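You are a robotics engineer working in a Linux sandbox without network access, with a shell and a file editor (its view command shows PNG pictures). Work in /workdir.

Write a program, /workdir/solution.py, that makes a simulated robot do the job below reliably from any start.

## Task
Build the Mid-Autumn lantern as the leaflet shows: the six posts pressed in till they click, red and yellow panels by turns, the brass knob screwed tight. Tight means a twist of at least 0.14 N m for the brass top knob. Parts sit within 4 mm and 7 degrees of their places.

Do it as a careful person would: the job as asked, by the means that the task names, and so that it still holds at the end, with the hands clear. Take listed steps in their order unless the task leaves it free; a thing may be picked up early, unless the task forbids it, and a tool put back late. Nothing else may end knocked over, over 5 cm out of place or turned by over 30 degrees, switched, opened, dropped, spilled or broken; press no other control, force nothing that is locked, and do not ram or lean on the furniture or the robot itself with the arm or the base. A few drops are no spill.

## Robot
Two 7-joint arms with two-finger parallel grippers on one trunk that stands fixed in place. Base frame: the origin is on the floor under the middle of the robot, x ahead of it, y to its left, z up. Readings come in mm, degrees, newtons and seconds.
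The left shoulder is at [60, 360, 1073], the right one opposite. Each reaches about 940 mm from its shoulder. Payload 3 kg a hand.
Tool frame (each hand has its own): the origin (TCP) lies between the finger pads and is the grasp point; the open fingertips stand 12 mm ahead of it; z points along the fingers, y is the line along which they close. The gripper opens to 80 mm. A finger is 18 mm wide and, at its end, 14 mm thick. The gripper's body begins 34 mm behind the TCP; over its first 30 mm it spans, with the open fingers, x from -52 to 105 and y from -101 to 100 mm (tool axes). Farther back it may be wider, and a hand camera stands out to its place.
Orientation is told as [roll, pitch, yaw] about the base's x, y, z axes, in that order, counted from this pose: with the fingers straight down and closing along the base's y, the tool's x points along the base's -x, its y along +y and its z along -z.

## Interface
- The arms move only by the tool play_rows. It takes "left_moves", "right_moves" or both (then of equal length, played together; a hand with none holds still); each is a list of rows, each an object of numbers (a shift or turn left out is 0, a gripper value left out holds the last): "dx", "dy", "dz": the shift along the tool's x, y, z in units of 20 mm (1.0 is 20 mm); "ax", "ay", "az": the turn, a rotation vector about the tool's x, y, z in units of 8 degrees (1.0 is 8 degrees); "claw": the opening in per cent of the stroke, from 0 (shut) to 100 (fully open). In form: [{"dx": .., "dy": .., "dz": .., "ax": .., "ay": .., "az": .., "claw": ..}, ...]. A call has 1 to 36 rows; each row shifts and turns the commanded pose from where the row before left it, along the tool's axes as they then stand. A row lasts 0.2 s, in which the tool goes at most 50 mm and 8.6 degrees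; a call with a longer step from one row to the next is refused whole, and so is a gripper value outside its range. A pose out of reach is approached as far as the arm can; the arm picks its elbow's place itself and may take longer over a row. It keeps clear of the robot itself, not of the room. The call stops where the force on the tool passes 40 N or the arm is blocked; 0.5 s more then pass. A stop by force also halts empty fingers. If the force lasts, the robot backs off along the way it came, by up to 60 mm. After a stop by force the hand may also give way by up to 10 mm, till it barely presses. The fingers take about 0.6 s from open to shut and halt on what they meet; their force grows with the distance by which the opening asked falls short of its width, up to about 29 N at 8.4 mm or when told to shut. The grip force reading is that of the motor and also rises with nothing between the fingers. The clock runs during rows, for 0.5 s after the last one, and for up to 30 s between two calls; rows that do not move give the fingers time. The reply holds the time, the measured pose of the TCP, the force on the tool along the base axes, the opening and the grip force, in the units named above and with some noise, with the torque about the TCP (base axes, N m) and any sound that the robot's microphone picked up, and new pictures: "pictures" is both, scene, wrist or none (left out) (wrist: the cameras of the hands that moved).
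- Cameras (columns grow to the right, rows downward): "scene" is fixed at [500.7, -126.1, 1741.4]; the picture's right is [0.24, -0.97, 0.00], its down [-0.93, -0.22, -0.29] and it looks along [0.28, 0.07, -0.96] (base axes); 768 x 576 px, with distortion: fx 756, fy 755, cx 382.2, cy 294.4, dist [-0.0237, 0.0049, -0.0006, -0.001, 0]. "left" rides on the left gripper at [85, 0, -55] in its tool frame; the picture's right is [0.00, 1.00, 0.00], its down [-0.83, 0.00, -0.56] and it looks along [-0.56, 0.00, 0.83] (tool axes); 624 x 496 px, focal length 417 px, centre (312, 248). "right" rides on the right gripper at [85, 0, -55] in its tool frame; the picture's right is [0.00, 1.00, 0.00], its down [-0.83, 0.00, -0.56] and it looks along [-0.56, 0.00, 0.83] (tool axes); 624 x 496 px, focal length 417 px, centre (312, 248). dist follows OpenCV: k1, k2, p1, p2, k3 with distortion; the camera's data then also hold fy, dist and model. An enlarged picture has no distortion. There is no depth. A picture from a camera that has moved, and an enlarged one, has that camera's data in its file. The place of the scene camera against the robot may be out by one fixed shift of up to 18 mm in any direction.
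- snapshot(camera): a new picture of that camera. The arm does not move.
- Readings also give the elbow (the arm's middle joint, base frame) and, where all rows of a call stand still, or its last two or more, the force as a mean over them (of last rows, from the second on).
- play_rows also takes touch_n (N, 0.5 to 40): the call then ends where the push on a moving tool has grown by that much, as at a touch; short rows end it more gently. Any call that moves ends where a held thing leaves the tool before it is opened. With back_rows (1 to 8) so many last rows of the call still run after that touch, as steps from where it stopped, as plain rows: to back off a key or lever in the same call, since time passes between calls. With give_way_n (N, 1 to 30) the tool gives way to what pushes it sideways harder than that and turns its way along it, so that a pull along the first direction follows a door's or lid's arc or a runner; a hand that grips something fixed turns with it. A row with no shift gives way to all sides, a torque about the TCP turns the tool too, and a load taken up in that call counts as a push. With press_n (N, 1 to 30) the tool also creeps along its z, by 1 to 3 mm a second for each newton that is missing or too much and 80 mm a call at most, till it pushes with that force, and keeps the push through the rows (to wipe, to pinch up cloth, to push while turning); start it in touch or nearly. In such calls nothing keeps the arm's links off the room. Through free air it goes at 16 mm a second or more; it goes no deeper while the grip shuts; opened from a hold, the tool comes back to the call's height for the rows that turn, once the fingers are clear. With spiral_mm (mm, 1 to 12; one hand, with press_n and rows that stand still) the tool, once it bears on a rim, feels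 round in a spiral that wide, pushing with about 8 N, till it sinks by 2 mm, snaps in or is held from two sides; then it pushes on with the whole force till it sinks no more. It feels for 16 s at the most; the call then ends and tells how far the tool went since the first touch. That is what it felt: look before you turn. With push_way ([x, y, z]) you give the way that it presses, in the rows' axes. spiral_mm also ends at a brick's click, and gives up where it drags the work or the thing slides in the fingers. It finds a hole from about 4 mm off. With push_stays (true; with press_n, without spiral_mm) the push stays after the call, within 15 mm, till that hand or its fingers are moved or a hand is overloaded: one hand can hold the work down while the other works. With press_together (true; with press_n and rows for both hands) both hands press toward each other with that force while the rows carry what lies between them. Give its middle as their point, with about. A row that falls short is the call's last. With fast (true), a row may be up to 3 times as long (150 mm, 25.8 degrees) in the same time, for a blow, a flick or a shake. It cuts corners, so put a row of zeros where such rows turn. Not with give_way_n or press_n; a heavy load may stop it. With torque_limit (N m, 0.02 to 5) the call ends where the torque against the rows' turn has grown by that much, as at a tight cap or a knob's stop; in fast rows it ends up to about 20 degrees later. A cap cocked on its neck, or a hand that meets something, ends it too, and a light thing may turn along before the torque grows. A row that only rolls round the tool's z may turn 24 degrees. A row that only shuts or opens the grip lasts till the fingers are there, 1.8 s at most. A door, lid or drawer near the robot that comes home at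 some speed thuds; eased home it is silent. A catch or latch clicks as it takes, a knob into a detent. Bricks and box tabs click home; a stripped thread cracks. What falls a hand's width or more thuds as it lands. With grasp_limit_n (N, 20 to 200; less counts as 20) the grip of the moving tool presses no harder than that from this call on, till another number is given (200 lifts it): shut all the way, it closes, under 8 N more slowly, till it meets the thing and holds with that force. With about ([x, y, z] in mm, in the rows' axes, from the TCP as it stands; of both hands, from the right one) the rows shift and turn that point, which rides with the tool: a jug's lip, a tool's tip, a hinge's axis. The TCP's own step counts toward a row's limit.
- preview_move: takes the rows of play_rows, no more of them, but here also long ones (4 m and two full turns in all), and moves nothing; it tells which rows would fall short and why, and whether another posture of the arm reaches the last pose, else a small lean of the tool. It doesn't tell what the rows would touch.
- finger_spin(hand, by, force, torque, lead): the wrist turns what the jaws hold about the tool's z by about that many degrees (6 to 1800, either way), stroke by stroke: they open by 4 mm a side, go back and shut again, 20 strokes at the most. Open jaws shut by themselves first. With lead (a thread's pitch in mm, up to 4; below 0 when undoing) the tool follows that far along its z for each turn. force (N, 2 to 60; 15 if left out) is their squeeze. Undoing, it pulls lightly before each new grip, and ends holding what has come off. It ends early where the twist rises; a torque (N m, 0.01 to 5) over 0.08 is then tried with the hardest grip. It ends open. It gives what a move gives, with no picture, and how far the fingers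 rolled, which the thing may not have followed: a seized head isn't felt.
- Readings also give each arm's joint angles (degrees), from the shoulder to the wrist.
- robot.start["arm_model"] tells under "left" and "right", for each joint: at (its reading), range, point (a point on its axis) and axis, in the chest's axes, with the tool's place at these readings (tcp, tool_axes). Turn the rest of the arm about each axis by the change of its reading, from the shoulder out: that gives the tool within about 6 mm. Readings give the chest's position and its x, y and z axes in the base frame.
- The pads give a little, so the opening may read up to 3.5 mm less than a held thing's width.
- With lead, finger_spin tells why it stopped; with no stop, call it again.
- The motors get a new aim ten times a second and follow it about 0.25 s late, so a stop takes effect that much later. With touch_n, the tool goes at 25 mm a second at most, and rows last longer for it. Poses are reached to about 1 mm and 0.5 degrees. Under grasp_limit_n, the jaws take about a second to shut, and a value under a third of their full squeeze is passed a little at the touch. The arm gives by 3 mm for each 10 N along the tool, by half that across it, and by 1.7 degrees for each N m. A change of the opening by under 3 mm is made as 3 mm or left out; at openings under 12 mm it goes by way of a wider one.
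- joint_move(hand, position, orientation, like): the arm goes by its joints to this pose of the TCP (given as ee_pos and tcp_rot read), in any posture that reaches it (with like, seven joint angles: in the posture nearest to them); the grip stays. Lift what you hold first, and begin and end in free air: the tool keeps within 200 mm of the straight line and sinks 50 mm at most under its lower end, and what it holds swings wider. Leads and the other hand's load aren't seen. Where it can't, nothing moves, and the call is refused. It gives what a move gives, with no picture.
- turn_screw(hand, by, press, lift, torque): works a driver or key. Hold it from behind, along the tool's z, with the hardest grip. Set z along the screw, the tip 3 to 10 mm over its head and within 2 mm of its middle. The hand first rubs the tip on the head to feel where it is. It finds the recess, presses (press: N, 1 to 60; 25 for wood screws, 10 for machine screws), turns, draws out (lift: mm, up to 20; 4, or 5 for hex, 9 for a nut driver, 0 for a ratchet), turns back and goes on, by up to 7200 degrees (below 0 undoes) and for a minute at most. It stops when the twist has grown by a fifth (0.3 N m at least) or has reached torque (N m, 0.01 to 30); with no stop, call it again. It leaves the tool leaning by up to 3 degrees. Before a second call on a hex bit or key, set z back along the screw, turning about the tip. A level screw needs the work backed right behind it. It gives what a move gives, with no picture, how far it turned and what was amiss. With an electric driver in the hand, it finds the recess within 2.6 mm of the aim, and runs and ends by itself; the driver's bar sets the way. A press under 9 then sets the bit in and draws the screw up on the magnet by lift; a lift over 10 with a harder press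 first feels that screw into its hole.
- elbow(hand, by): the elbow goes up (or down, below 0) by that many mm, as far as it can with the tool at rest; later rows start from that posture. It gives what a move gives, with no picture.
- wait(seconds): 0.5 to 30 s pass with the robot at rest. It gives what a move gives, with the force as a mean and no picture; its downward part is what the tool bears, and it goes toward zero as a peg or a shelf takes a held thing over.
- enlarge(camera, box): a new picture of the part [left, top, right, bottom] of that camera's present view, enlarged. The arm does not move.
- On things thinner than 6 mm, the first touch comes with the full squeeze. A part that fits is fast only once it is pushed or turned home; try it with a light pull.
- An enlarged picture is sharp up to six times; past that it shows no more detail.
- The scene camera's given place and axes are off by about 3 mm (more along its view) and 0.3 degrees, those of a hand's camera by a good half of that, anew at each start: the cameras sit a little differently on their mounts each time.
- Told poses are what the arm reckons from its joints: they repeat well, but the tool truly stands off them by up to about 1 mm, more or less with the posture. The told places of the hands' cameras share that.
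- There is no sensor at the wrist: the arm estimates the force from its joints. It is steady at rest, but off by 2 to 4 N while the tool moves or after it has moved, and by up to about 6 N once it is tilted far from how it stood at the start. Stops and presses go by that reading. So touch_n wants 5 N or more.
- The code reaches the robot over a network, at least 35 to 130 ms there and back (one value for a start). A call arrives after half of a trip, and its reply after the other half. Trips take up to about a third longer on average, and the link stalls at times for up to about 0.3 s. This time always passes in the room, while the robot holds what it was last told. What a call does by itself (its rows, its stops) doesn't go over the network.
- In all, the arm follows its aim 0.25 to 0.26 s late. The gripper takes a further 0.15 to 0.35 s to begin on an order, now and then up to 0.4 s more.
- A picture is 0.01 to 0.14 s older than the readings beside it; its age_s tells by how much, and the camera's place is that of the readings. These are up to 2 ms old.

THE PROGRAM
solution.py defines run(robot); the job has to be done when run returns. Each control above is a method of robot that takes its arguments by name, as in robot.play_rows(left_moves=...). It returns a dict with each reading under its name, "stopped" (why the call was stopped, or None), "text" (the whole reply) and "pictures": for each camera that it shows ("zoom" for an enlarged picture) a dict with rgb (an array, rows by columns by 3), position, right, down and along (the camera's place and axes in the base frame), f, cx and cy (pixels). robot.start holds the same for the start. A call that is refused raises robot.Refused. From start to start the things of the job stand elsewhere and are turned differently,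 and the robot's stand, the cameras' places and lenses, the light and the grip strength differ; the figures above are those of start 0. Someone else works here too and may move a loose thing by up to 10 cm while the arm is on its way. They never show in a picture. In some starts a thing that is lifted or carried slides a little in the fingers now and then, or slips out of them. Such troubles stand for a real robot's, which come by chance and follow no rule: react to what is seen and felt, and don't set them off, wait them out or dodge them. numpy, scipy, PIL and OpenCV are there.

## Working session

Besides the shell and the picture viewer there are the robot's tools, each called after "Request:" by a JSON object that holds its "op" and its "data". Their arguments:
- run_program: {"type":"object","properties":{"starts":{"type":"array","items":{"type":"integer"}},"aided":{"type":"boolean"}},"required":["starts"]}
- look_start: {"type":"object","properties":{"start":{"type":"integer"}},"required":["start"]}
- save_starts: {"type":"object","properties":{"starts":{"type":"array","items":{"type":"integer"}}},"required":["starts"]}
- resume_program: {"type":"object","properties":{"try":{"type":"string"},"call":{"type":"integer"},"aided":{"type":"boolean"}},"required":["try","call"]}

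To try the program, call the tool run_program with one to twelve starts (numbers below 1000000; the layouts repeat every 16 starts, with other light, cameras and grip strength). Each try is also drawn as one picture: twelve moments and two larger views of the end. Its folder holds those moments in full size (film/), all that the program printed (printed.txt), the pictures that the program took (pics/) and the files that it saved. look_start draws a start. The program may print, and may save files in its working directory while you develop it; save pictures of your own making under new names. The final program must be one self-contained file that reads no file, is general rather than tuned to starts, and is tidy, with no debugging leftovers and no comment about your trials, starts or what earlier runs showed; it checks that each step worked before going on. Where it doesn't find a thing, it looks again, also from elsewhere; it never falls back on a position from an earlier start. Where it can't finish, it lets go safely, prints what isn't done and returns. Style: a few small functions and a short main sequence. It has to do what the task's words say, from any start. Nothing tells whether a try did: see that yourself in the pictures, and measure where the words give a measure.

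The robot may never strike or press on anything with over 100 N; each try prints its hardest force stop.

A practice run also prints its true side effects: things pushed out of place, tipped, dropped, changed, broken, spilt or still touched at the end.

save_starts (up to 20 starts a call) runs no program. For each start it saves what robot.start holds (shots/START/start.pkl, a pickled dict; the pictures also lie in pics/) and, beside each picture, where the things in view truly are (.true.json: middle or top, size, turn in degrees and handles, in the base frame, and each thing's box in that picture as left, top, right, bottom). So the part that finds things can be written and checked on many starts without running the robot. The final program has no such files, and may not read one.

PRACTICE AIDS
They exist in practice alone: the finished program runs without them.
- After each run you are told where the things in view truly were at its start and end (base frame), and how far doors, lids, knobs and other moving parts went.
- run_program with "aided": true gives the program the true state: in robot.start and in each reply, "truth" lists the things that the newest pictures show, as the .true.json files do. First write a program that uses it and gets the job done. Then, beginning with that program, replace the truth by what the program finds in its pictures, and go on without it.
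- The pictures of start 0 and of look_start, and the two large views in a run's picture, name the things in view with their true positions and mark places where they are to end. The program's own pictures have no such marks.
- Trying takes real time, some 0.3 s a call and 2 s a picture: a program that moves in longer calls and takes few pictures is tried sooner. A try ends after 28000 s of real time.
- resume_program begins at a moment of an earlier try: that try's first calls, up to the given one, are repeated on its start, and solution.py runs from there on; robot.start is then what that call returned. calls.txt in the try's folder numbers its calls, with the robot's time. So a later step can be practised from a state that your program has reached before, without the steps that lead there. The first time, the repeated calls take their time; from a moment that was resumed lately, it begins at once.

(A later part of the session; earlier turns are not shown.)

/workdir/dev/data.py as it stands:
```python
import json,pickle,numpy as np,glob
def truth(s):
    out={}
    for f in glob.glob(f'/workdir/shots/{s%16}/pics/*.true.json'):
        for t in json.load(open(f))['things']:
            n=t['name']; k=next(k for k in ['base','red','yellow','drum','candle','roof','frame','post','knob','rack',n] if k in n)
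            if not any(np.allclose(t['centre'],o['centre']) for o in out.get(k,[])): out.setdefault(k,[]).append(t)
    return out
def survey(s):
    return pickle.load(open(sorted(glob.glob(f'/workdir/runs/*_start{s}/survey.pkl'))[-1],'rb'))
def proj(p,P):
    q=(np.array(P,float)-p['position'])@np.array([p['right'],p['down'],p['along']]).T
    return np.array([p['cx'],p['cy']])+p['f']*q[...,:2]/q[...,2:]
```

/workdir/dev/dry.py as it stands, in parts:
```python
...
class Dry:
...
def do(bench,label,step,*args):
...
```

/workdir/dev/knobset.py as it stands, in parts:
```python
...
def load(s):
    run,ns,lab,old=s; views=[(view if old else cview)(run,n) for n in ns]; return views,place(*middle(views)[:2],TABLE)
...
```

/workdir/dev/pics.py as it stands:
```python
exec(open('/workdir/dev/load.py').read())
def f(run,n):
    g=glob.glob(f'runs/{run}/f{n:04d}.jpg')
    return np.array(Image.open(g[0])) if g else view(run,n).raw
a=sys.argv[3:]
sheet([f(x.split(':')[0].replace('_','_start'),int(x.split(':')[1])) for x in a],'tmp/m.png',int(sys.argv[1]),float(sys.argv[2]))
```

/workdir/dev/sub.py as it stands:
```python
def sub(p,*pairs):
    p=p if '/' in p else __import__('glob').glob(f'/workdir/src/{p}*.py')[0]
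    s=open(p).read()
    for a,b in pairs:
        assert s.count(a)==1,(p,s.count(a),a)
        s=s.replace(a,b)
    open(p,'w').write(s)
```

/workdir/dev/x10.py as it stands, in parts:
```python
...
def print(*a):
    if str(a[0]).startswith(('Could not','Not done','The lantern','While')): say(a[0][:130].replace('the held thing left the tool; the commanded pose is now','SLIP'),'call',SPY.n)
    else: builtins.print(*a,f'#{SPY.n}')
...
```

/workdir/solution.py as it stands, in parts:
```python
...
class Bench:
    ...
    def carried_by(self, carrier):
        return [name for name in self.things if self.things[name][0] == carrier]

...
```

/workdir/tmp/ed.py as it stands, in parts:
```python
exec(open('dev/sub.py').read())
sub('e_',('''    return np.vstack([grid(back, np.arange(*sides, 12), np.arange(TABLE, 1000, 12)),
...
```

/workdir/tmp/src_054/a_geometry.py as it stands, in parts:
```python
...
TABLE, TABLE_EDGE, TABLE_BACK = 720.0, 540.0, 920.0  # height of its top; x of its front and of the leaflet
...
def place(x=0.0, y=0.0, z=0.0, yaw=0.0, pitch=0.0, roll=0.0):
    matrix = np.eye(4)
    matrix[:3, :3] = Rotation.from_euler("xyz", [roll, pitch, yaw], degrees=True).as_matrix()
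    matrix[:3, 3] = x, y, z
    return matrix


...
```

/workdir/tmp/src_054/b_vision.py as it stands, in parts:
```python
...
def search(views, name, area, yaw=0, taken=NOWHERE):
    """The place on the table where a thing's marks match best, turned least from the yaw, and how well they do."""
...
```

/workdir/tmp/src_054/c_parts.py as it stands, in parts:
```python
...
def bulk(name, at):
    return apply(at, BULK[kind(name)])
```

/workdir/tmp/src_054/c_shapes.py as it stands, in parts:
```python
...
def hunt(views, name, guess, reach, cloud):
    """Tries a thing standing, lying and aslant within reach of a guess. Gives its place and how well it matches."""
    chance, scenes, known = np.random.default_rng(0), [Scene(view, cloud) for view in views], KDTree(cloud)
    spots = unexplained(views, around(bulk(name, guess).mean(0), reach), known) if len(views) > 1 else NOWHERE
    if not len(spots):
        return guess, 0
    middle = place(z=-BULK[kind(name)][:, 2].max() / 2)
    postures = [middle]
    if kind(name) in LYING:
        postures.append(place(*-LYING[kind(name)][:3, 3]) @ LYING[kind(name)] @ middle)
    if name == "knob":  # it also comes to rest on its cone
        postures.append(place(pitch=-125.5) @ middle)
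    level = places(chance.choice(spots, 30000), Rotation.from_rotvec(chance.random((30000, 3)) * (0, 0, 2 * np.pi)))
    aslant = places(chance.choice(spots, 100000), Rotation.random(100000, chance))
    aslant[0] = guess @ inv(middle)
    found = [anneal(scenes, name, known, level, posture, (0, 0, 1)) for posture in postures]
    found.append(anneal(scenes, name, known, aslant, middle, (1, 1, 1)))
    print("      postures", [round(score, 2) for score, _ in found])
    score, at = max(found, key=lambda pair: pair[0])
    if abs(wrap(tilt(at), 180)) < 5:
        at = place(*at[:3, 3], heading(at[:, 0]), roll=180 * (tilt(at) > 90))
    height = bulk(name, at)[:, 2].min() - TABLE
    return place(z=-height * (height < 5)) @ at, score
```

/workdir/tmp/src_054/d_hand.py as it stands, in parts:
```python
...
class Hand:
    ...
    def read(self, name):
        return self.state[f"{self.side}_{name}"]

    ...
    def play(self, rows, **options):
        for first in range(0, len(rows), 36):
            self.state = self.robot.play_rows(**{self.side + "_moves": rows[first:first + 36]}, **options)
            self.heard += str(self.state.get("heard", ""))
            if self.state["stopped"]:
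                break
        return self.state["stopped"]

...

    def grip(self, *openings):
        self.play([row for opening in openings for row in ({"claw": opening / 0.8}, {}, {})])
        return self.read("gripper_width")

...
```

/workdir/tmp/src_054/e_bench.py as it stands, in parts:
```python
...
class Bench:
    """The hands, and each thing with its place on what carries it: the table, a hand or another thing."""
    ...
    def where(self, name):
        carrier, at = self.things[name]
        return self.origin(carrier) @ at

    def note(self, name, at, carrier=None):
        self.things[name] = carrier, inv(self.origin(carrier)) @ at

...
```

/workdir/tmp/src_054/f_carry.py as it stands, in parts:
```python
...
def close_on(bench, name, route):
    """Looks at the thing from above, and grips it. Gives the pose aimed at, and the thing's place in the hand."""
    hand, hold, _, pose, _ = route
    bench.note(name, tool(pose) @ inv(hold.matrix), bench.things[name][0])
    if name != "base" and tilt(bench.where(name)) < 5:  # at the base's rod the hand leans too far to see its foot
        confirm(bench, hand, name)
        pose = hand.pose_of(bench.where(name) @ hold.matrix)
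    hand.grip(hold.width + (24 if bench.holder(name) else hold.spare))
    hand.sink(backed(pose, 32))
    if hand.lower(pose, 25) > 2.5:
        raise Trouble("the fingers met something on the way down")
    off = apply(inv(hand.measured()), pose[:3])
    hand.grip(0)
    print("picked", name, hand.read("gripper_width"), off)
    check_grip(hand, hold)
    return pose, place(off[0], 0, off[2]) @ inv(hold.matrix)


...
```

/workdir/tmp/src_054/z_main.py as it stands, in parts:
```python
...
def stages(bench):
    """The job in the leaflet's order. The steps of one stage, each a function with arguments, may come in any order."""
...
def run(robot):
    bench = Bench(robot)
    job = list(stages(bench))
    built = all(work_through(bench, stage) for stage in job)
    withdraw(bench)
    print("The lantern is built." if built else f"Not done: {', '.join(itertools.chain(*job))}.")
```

```bash
cd /workdir && grep -A14 "== 16 " runs/055_start157/full.txt | grep -v again | cut -c1-170 | head -14; grep -H -E "picked panel . [3-5][0-9]" runs/*/full.txt | while IFS= read l; do r=$(echo "$l" | cut -d/ -f2); n=$(echo "$l" | sed 's/.*#//'); echo $r $(awk -v n=$n '$1==n' runs/$r/log.txt | grep -o "w[0-9.]* g[0-9.]*"); done;  z=$(grep -E " enlarge " runs/055_start157/log.txt | awk '$1>500 && $1<520 {print "055_157:"$1}' | tr '\n' ' '); python dev/pics.py 4 .5 $z
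```

```text
== 16 slide in panel 5 call 461 t 896.4 #461
plan panel 4 right [ 12.  117.5   0.   25.    3.2   8.    0.    0. ] [8.5, 4.1] [ 652.66 -271.8   849.5   182.3    25.      0.  ] [575.92   1.28 853.86 107.44  25.    -0.
   measured panel 4 0.98 [ 0.33 -1.4   0.  ] #465
picked panel 4 3.4 [ 0.21 -0.12 -0.23] #469
Could not slide in panel 5: the right arm did not get there: stopped in row 15 (right hand): the held thing left the tool; the com call 471
      postures [0.59, 0.59, 0.76] #503
   hunted panel 4 0.76 [631.7  -90.39 737.96] tilt 90 #503
      postures [0.5, 0.63, 0.79] #519
   located panel 4 0.79 [632.1  -90.43 738.55] tilt 90 heading -177 #519
Could not slide in panel 5: there is no way to carry the panel. call 519
--
== 16 slide in panel 5 call 588 t 1143.5 #588
Could not slide in panel 5: there is no way to carry the panel. call 588
Could not slide in panel 5: there is no way to carry the panel. call 604
042_start11 w46.9 g29.1
042_start11 w46.9 g28.9
042_start11 w46.9 g29.2
048_start79 w46.9 g25.8
049_start96 w46.8 g31.0
049_start96 w46.6 g30.8
```

View /workdir/tmp/m.png

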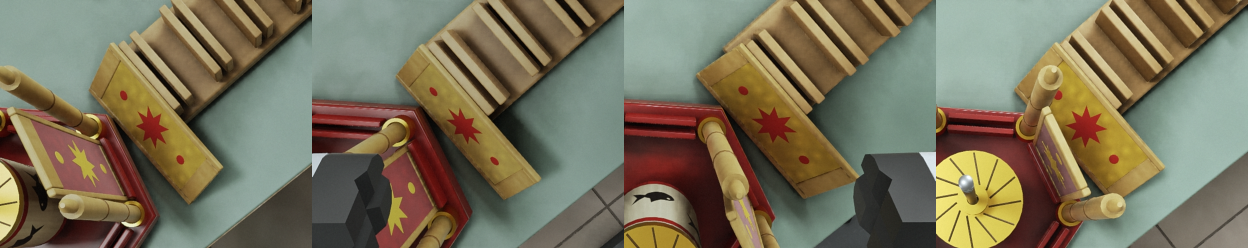

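```bash
cd /workdir && cat dev/drycases.py; cat dev/dry.py; cat dev/x14.py; cat dev/hooks.py | head -70
```

```text
import sys; A=sys.argv[1:]; sys.argv=sys.argv[:1]; exec(open('/workdir/dev/dryfall.py').read())
for S_,i,name,at,r in pickle.load(open(f'/workdir/tmp/cases_{A[0]}.pkl','rb'))[int(A[1])::2]:
    bench,(label,step)=setup(S_,i); bench.note(name,at); print(S_,name,r,*do(bench,label,*step),bench.where('base')[:2,3],flush=True)
# dry.py [layouts] : runs the whole job without a simulator: planning, reach and clearance along every row
exec(open('/workdir/dev/load.py').read()); exec(open('/workdir/src/z_main.py').read())
import time,io,contextlib,traceback,copy
LAY=pickle.load(open('/workdir/tmp/layouts.pkl','rb'))
class Dry:
    class Refused(Exception): pass
    def __init__(s):
        s.start=dict(FakeRobot.start); s.st=dict(s.start,stopped=None,heard='snap',text='',left_wrist_force=[0,0,0],right_wrist_force=[0,0,0])
        s.M={h:tool([480,y,1080,0,0]) for h,y in(('left',450),('right',-450))}; s.rows=0; s.calls=0; s.worst=(99,); s.ease=(999,); s.target=()
    def preview_move(s,**k): return dict(text='')
    def play_rows(s,**k):
        h='left' if 'left_moves' in k else 'right'; hand=getattr(s.bench,h); s.calls+=1
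        held=[n for n,(c,_) in s.bench.things.items() if c==h]
        cloud=np.vstack([s.bench.cloud(*held,*s.target),apply(s.M[s.bench.other(hand).side],np.vstack([box(a,b,12) for a,b in hand_boxes(20)]))])
        for r in k[h+'_moves']:
            s.rows+=1; g=lambda *n:np.array([r.get(a,0) for a in n]); D=np.eye(4); D[:3,3]=g('dx','dy','dz')*20; D[:3,:3]=Rotation.from_rotvec(g('ax','ay','az')*8,degrees=True).as_matrix()
            assert norm(g('ax','ay','az'))*8<8.6 or len(r)==1 and 'az' in r,r
            s.M[h]=s.M[h]@D
            if 'claw' in r: s.st[h+'_gripper_width']=r['claw']*.8 or s.width
            if 'dx' in r:
                p=hand.pose_of(s.M[h],hand.mid_yaw(s.M[h][:3,3])); s.ease=min(s.ease,(round(hand.ease(p)),tuple(p.round())))
                s.worst=min(s.worst,(round(hand.clearance(p,s.st[h+'_gripper_width'],cloud),1),tuple(p.round())))
        M=s.M[h]@np.diag([-1,1,-1,1]); s.st[h+'_ee_pos']=M[:3,3].copy(); s.st[h+'_tcp_rot']=rpy(M)
        hand.heard='snap'; return dict(s.st)
_plan=plan
def plan(bench,name,*a,**k):
    r=_plan(bench,name,*a,**k); R=r.hand.robot; R.width=r.hold.width; R.target=(name,); return r
_low=low_route
def low_route(bench,name,hand,goal):
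    w=_low(bench,name,hand,goal); print('low',f'({round(w[0][2]-TABLE) if w else "HIGH"}>{goal[0]:.0f},{goal[1]:.0f})'); return w
def measure(bench,hand,name): return 1.0
def screw_tight(bench,hand): pass
def locate(bench,name,guess):
    if tilt(guess)<20: guess=place(*guess[:2,3],720)
    bench.note(name,guess); bench.unsure.discard(name); return True
def find_all(bench):
    bench.things,bench.fence=dict(LAY[S][0],rod=('base',place())),LAY[S][1]
    bench.things['knob']=None,bench.things.pop('lying knob')[1]@place(-9.5,0,11,pitch=90)
    cloud=bench.cloud(); middle=bench.where('base')[1,3]
    bench.fence=fence(cloud,middle)
Hand.close_up=lambda *a,**k:None
def fit_mount(views,name,at,mount): mount[:]=.01; return at,1.0
def do(bench,label,step,*args):
    R=bench.left.robot; buf=io.StringIO(); R.worst=(99,); R.ease=(999,); t=time.time(); err=''
    try:
        with contextlib.redirect_stdout(buf): step(bench,*args)
    except Trouble as e: err=f'TROUBLE {e}'
    plans=[l for l in buf.getvalue().splitlines() if l.startswith(('plan','low'))]
    short=' '.join(l[4:] if l[0]=='l' else re.match(r'plan (\w+)',l)[1][:2]+re.search('left|right',l)[0][0].upper()+l.split('[')[1].split()[3].rstrip('.') for l in plans)
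    if verbose: print(label,*plans,sep='\n    ')
    warn=(f' clear {R.worst[0]} {np.array(R.worst[1])}' if R.worst[0]<2 else '')+(f' ease {R.ease[0]} {np.array(R.ease[1])}' if R.ease[0]<0 else '')
    return err,short,warn,round(time.time()-t)
verbose='-v' in sys.argv
if __name__=='__main__':
  for S in [int(a) for a in sys.argv[1:] if a!='-v'] or range(16):
    R=Dry(); bench=R.bench=Bench(R); t=time.time(); out=[]; snaps={}
    for i,(label,step) in enumerate(itertools.chain(*(s.items() for s in stages(bench)))):
        snaps[i]=copy.deepcopy((bench.things,bench.fence))
        err,short,warn,_=do(bench,label,*step)
        if err or warn: print('  ',S,label,err,warn)
        if i in(2,3,4,20): out.append(short)
        if err: break
    pickle.dump(snaps,open(f'/workdir/tmp/dry{S}.pkl','wb'))
    print(S,'base',bench.where('base')[:2,3],'|'.join(out),'calls',R.calls,round(time.time()-t),'s',flush=True)
import random
def before(bench,i):
    """practice drops: one in each of some steps"""
    global DROPS
    if 'DROPS' not in globals():
        random.seed(int(SPY.start['left_ee_pos'][0]*10)+SEED)
        DROPS={random.choice((2,3)),random.randrange(6,9),random.randrange(9,12),random.randrange(12,15),random.randrange(15,18)}
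    SPY.armed=lambda: bench.carried_by('left') or bench.carried_by('right')
    if i in DROPS: DROPS.remove(i); SPY.drop=random.choice((2,3,3,4,5,7,10))
def work_through(bench,stage):
    while title := next((title for title in stage if persist(bench, title, *stage[title])), None): del stage[title]
    for title,step in stage.items():
        say('GIVEN UP',title)
        if step[0] is not install: return False
        if step[1] in bench.lost: bench.lost.remove(step[1]); del bench.things[step[1]]
    return True
_persist2=persist; TRIED={}
def persist(bench,title,*a):
    TRIED[title]=TRIED.get(title,0)+1
    return _persist2(bench,title,*a)
_say=say; SAID=set()
def say(*a):
    if a[0] in SAID and 'GIVEN' not in a[0]: builtins.print(*a)
    else: SAID.add(a[0]); _say(*a)
SEED=0
import pickle, time
from PIL import Image
np.set_printoptions(precision=2, suppress=True, linewidth=200, legacy='1.25')
class Spy:
    """dev only: numbers the calls, logs them, keeps the pictures"""
    def __init__(s, robot, first=0): s.r, s.start, s.Refused, s.n = robot, robot.start, robot.Refused, first; s.drop=None; s.log=open('log.txt','w'); globals()['SPY']=s
    def __getattr__(s, name):
        def call(**k):
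            t=time.time(); cut=False
            if s.drop is not None and name=='play_rows':   # practice only: let the part fall at a chosen row
                key=next(a for a in k if 'moves' in a); rows=k[key]
                if len(rows)>8 and s.armed():
                    w=s.last[key[:-6]+'_gripper_width']; i=min(s.drop,len(rows)-1)
                    k[key]=[dict(x) for x in rows[:i+3]]+[{'claw':0},{},{}]; k[key][i]['claw']=(w+4)/.8; cut=True; s.drop=None
            r = getattr(s.r, name)(**k); s.n += 1
            if cut: r['stopped']='the held thing left the tool (practice drop)'
            h = 'left' if 'left_moves' in k or 'left' in (k.get('hand'), k.get('camera')) else 'right'
            opts = {a: b for a, b in k.items() if 'moves' not in a}
            if name in ('snapshot','enlarge'):
                for p in r['pictures'].values(): p['n']=s.n
                line=str([a for a in r if a not in('pictures','text')])+str(r.get(h+'_ee_pos',''))
            elif name=='preview_move': line=r['text'][:150].replace('\n',' ')
            else: line = f"t{r['time']} {r[h+'_ee_pos']} {r[h+'_tcp_rot']} F{r[h+'_wrist_force']} w{r[h+'_gripper_width']} g{r[h+'_gripper_force']} q{r[h+'_joint angles']} {(r['stopped'] or '')[:110]} {r.get('heard','')}"
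            if r.get('truth') and name in ('snapshot','enlarge'):
                with open('truth.txt','a') as f: f.write(f"{s.n} {r['truth']}\n")
            s.log.write(f"{s.n} {h[0]} {name} {len(k.get(h+'_moves',[]))} {opts} {line} [{time.time()-t:.1f}s]\n"); s.log.flush(); s.last=r if 'time' in r else s.__dict__.get('last')
            return r
        return call
_View = View
class View(_View):
    def __init__(s, picture, white, mount):
        super().__init__(picture, white, mount); s.raw = picture['rgb']; s.n = picture.get('n',0)
        pickle.dump((dict(picture, rgb=cv2.imencode('.png',picture['rgb'])[1]), white, mount.copy()), open(f'v{s.n:04d}.pkl', 'wb'))
_fit = fit
def fit(views, model, at, *a, **k):
    out, agree = _fit(views, model, at, *a, **k)
    for v in views:
        im = v.raw.copy(); px, _, sc = outline(v, model, out)
        for u in px[sc > 0]: cv2.circle(im, tuple(int(c) for c in np.clip(u,-99,9999) * 16), 20, (0, 255, 255), -1, cv2.LINE_AA, 4)
        cv2.putText(im, f'{v.n} {agree:.2f}', (5, 490), 0, 0.8, (255, 255, 255), 2)
        Image.fromarray(im).save(f'f{v.n:04d}.jpg', quality=88)
    SPY.log.write(f'   fit {[v.n for v in views]} {out[:3,3]} rpy{Rotation.from_matrix(out[:3,:3]).as_euler("xyz",degrees=True)} moved{out[:3,3]-at[:3,3]} agree {agree:.2f}\n')
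    return out, agree
def dump(bench, name='bench'):
    d={k:v for k,v in bench.__dict__.items() if k not in('left','right','hands')}
    d['holds_tried']=[tuple(h) for h in d['holds_tried']]
    hands=[{k:v for k,v in h.__dict__.items() if k not in('robot','state')} for h in bench.hands]
    for h in hands:
        if h['last_pick']: r,c=h['last_pick']; h['last_pick']=(tuple(r.hold),*r[2:]),c
    pickle.dump(dict(n=SPY.n, bench=d, hands=hands), open(name+'.pkl','wb'))
def restore(robot, d):
    bench = Bench(Spy(robot, d['n'])); bench.__dict__.update(d['bench'])
    for h, s in zip(bench.hands, d['hands']): h.__dict__.update(s)
    bench.holds_tried=[Hold(*h) for h in bench.holds_tried]
    for h in bench.hands:
        if h.last_pick: (hold,*r),c=h.last_pick; h.last_pick=Plan(h,Hold(*hold),*r),c
    return bench
```

```bash
cd /workdir; diff -r src tmp/src_054; cat dev/dryfall.py; ls tmp/cases_*; cat dev/load.py
```

```text
# dryfall.py kind count [layouts] : parts lying flat at random near their way
import sys; ARGS=sys.argv[1:]; __name__='x'; exec(open('/workdir/dev/dry.py').read())
def setup(S_,i):
    global S; S=S_
    R=Dry(); bench=R.bench=Bench(R); bench.things,bench.fence=pickle.load(open(f'/workdir/tmp/dry{S}.pkl','rb'))[i]
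    bench.left.mount[:]=.01; bench.right.mount[:]=.01*(i>5); bench.unsure=set()
    return bench,list(itertools.chain(*(s.items() for s in stages(bench))))[i]
if ARGS:
  K,N=ARGS[0],int(ARGS[1]); ok=tot=0
  for S_ in [int(a) for a in ARGS[2:] if a!='-v']:
    rng=np.random.default_rng(S_)
    for n in range(N):
        i=dict(candle=2,drum=3,post=rng.integers(6,12),panel=rng.integers(12,18),knob=20)[K]
        bench,(label,step)=setup(S_,i); name=step[1] if K!='knob' else 'knob'; tree=KDTree(bench.obstacles(name)[:,:2])
        a,b=bench.where(name)[:2,3],bench.where('base')[:2,3]
        while True:
            p=a+(b-a)*rng.random()**2+rng.normal(size=2)*70; yaw=rng.random()*360; at=place(*p,720,yaw)@LYING[K]; P=bulk(name,at)
            if tree.query(P[:,:2])[0].min()>5 and p[0]>550 and p[1]>bench.fence[:,1].min()+105 and p[1]<bench.fence[:,1].max()-105 and p[0]<bench.fence[:,0].max() and min(norm(p-bench.where(k)[:2,3]) for k in('base','frame'))>70: break
        bench.note(name,at); err,short,warn,t=do(bench,label,*step); ok+=not err; tot+=1
        if err or warn or verbose: print(S_,name,p.round(),round(yaw),'base',b[1].round(),short,err[:12],warn,t,'s',flush=True)
        else: print(f'[{short} {t}s]',end=' ')
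  print('\n',K,ok,'of',tot)
tmp/cases_knob.pkl
tmp/cases_panel.pkl
tmp/cases_post.pkl
import glob,sys
sys.path.insert(0,'/workdir/dev')
from data import *
from PIL import Image
for f in sorted(glob.glob('/workdir/src/[a-y]_*.py')): exec(compile(open(f).read(),f,'exec'))
def dots_(view,rgb,P,col=(0,255,255),r=1):
    for u in view.pixels(np.array(P,float)): cv2.circle(rgb,tuple(int(a) for a in np.clip(u,-99,9999)*16),int(r*16),col,-1,cv2.LINE_AA,4)
def sheet(ims,name,cols=3,sc=.8):
    ims=[cv2.resize(i,(int(624*sc),int(496*sc)),interpolation=cv2.INTER_AREA) for i in ims]
    while len(ims)%cols: ims.append(ims[0]*0)
    Image.fromarray(np.vstack([np.hstack(ims[i:i+cols]) for i in range(0,len(ims),cols)])).save(name)
def view(run,n,mount=None):
    p,w,m=pickle.load(open(glob.glob(f'/workdir/runs/{run}*/v{n:04d}.pkl')[0],'rb')); p['rgb']=cv2.imdecode(p['rgb'],1)
    v=View(p,w,m if mount is None else mount); v.raw=p['rgb']; return v
def overlay(v,model,M):
    im=v.raw.copy(); px,n,s=outline(v,model,M)
    for u in px[s>0]: cv2.circle(im,tuple(int(a) for a in np.clip(u,-99,9999)*16),20,(0,255,255),-1,cv2.LINE_AA,4)
    return im
def rpy(M): return Rotation.from_matrix(M[:3,:3]).as_euler('xyz',degrees=True)
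np.set_printoptions(precision=2, suppress=True, linewidth=200, legacy='1.25')
def surv_views(s):
    sv=survey(s); w={}
    out=[]
    for i,(h,p) in enumerate(sv):
        k=i//2; w.setdefault(k,table_colour(p)); v=View(p,w[k],np.zeros(6)); v.raw=p['rgb']; out.append(v)
    return out
class FakeRobot:
    start={f'{s}_{k}':v for s,y in(('left',450),('right',-450)) for k,v in(('ee_pos',[480,y,1080]),('tcp_rot',[0,0,0]),('gripper_width',80),('joint angles',[0]*7))}

import re
def handstate(run,n):
    last=None
    for l in open(glob.glob(f'/workdir/runs/{run}*/log.txt')[0]):
        m=re.match(r'(\d+) (\w) play_rows.* t[\d.]+ (\[.*?\]) (\[.*?\]).* w([\d.]+)',l)
        if m and int(m[1])<n: last=tool([*eval(m[3]),*eval(m[4])[::-1]]),float(m[5])
    return last
def fingers_at(H,w): return apply(H, np.vstack([grid(*np.linspace(low, high, 5).T) for low, high in hand_boxes(w)[:6]]))
```

```bash
cd /workdir && python - <<'E'
exec(open('dev/sub.py').read())
sub('d_', ("""    def grip(self, *openings):
        self.play([row for opening in openings for row in ({"claw": opening / 0.8}, {}, {})])
""","""    def grip(self, *openings, **options):
        self.play([row for opening in openings for row in ({"claw": opening / 0.8}, {}, {})], **options)
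"""))
sub('f_c', ("""    hand.grip(0)
    print("picked\"""","""    hand.grip(0, grasp_limit_n=20 if hold.width > 40 else 200)  # a full squeeze would crush the drum or a panel
    print("picked\""""))
sub('c_s', ("height = bulk(name, at)[:, 2].min() - TABLE","height = min(at[2, 3], *bulk(name, at)[:, 2]) - TABLE"))
E
cat > dev/drydump.py <<'E'
# load a dump of a real run into the dry robot
import sys; A=sys.argv[1:]; sys.argv=sys.argv[:1]; exec(open('/workdir/dev/dryfall.py').read())
def from_dump(run,dump,i):
    d=pickle.load(open(f'/workdir/runs/{run.replace("_","_start")}/{dump}.pkl','rb'))
    R=Dry(); bench=R.bench=Bench(R); bench.__dict__.update(d['bench']); bench.holds_tried=[]; bench.upset=False
    for h,s in zip(bench.hands,d['hands']): h.mount=s['mount']
    return bench,list(itertools.chain(*(s.items() for s in stages(bench))))[i]
E
cat > tmp/t1.py <<'E'
exec(open('/workdir/dev/drydump.py').read())
for dy in (0,40,100):
    bench,(label,step)=from_dump('055_157','sr519',16)
    del bench.things['frame']
    bench.note('base',place(y=dy)@bench.where('base'))
    if not dy: print(bench.where('panel 4'), bench.where('panel rack')[:3,3])
    print(dy,do(bench,label,*step))
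E
python tmp/t1.py
```

```text
[[  0.04  -0.03  -1.   690.03]
 [ -0.72   0.7   -0.05 -87.74]
 [  0.7    0.72   0.01 738.16]
 [  0.     0.     0.     1.  ]] [ 661.98 -212.98  720.  ]
0 ('TROUBLE there is no way to carry the panel', '', '', 2)
40 ('TROUBLE there is no way to carry the panel', '', '', 2)
100 ('TROUBLE there is no way to carry the panel', '', '', 2)
```

```bash
cd /workdir && cat > tmp/sl.py <<'E'
import glob,re,collections
out=collections.defaultdict(list); n=0
for d in sorted(glob.glob('runs/04[39]_*')+glob.glob('runs/05[03-9]_*')+glob.glob('runs/036_*')):
    L=open(d+'/full.txt').read().splitlines(); n+=1; ok='is built' in open(d+'/printed.txt').read()
    log={int(l.split()[0]):l for l in open(d+'/log.txt') if l[0].isdigit()}
    for i,l in enumerate(L):
        if 'left the tool' in l or 'SLIP' in l:
            p=[x for x in L[:i] if x.startswith('picked')][-1]; c=int(l.split()[-1]); c0=int(p.split('#')[1]) if '#' in p else c-2
            t=lambda c:float(re.search(r' t([\d.]+)',log[c])[1]); z=eval(re.search(r' t[\d.]+ (\[.*?\])',log[c])[1])[2]
            out[p.split()[1]].append(f"{d.split('start')[1]}:{t(c)-t(c0):.0f}s/z{z:.0f}{'' if ok else '/FAIL'}")
print(n)
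for k,v in out.items(): print(k,len(v),*v)
E
python tmp/sl.py
```

```text
84
lying 1 70:3s/z862
candle 2 71:3s/z1024/FAIL 75:3s/z988/FAIL
base 1 77:3s/z924/FAIL
post 6 77:3s/z984/FAIL 103:4s/z1057 133:2s/z996 156:3s/z993/FAIL 158:4s/z1056 158:3s/z952
panel 3 79:6s/z1063 103:1s/z874 157:5s/z1062/FAIL
frame 3 79:3s/z878 106:3s/z876 156:3s/z760/FAIL
knob 13 82:3s/z913 89:4s/z960 103:5s/z963 104:3s/z961/FAIL 104:4s/z960/FAIL 106:15s/z940 107:6s/z959 132:3s/z905 138:1s/z762/FAIL 144:2s/z761 145:6s/z762 146:3s/z856 151:7s/z761
roof 1 101:3s/z939
drum 5 92:1s/z829/FAIL 107:12s/z1029 129:12s/z1029 157:4s/z1029/FAIL 160:7s/z1030/FAIL
```

```bash
cd /workdir && cat > dev/x17.py <<'E'
def before(bench,i):
    """practice drops of the candle and the drum"""
    if i==0: random.seed(int(SPY.start['left_ee_pos'][0]*10)+int(SPY.start['pictures']['scene']['rgb'].sum()%1000))
    SPY.armed=lambda: bench.carried_by('left') or bench.carried_by('right')
    if i in STEPS: SPY.drop=random.choice((2,3,4,5,7,10,14,20,27))
STEPS={2,3}; LAST=3
E
python dev/build.py dev/hooks.py src/z_main.py dev/x10.py dev/x14.py dev/x17.py; python dev/final.py >/dev/null; cp solution.py tmp/solution_pre056.py; python dev/build.py dev/hooks.py src/z_main.py dev/x10.py dev/x14.py dev/x17.py
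```

```text
1755 lines
1755 lines
```

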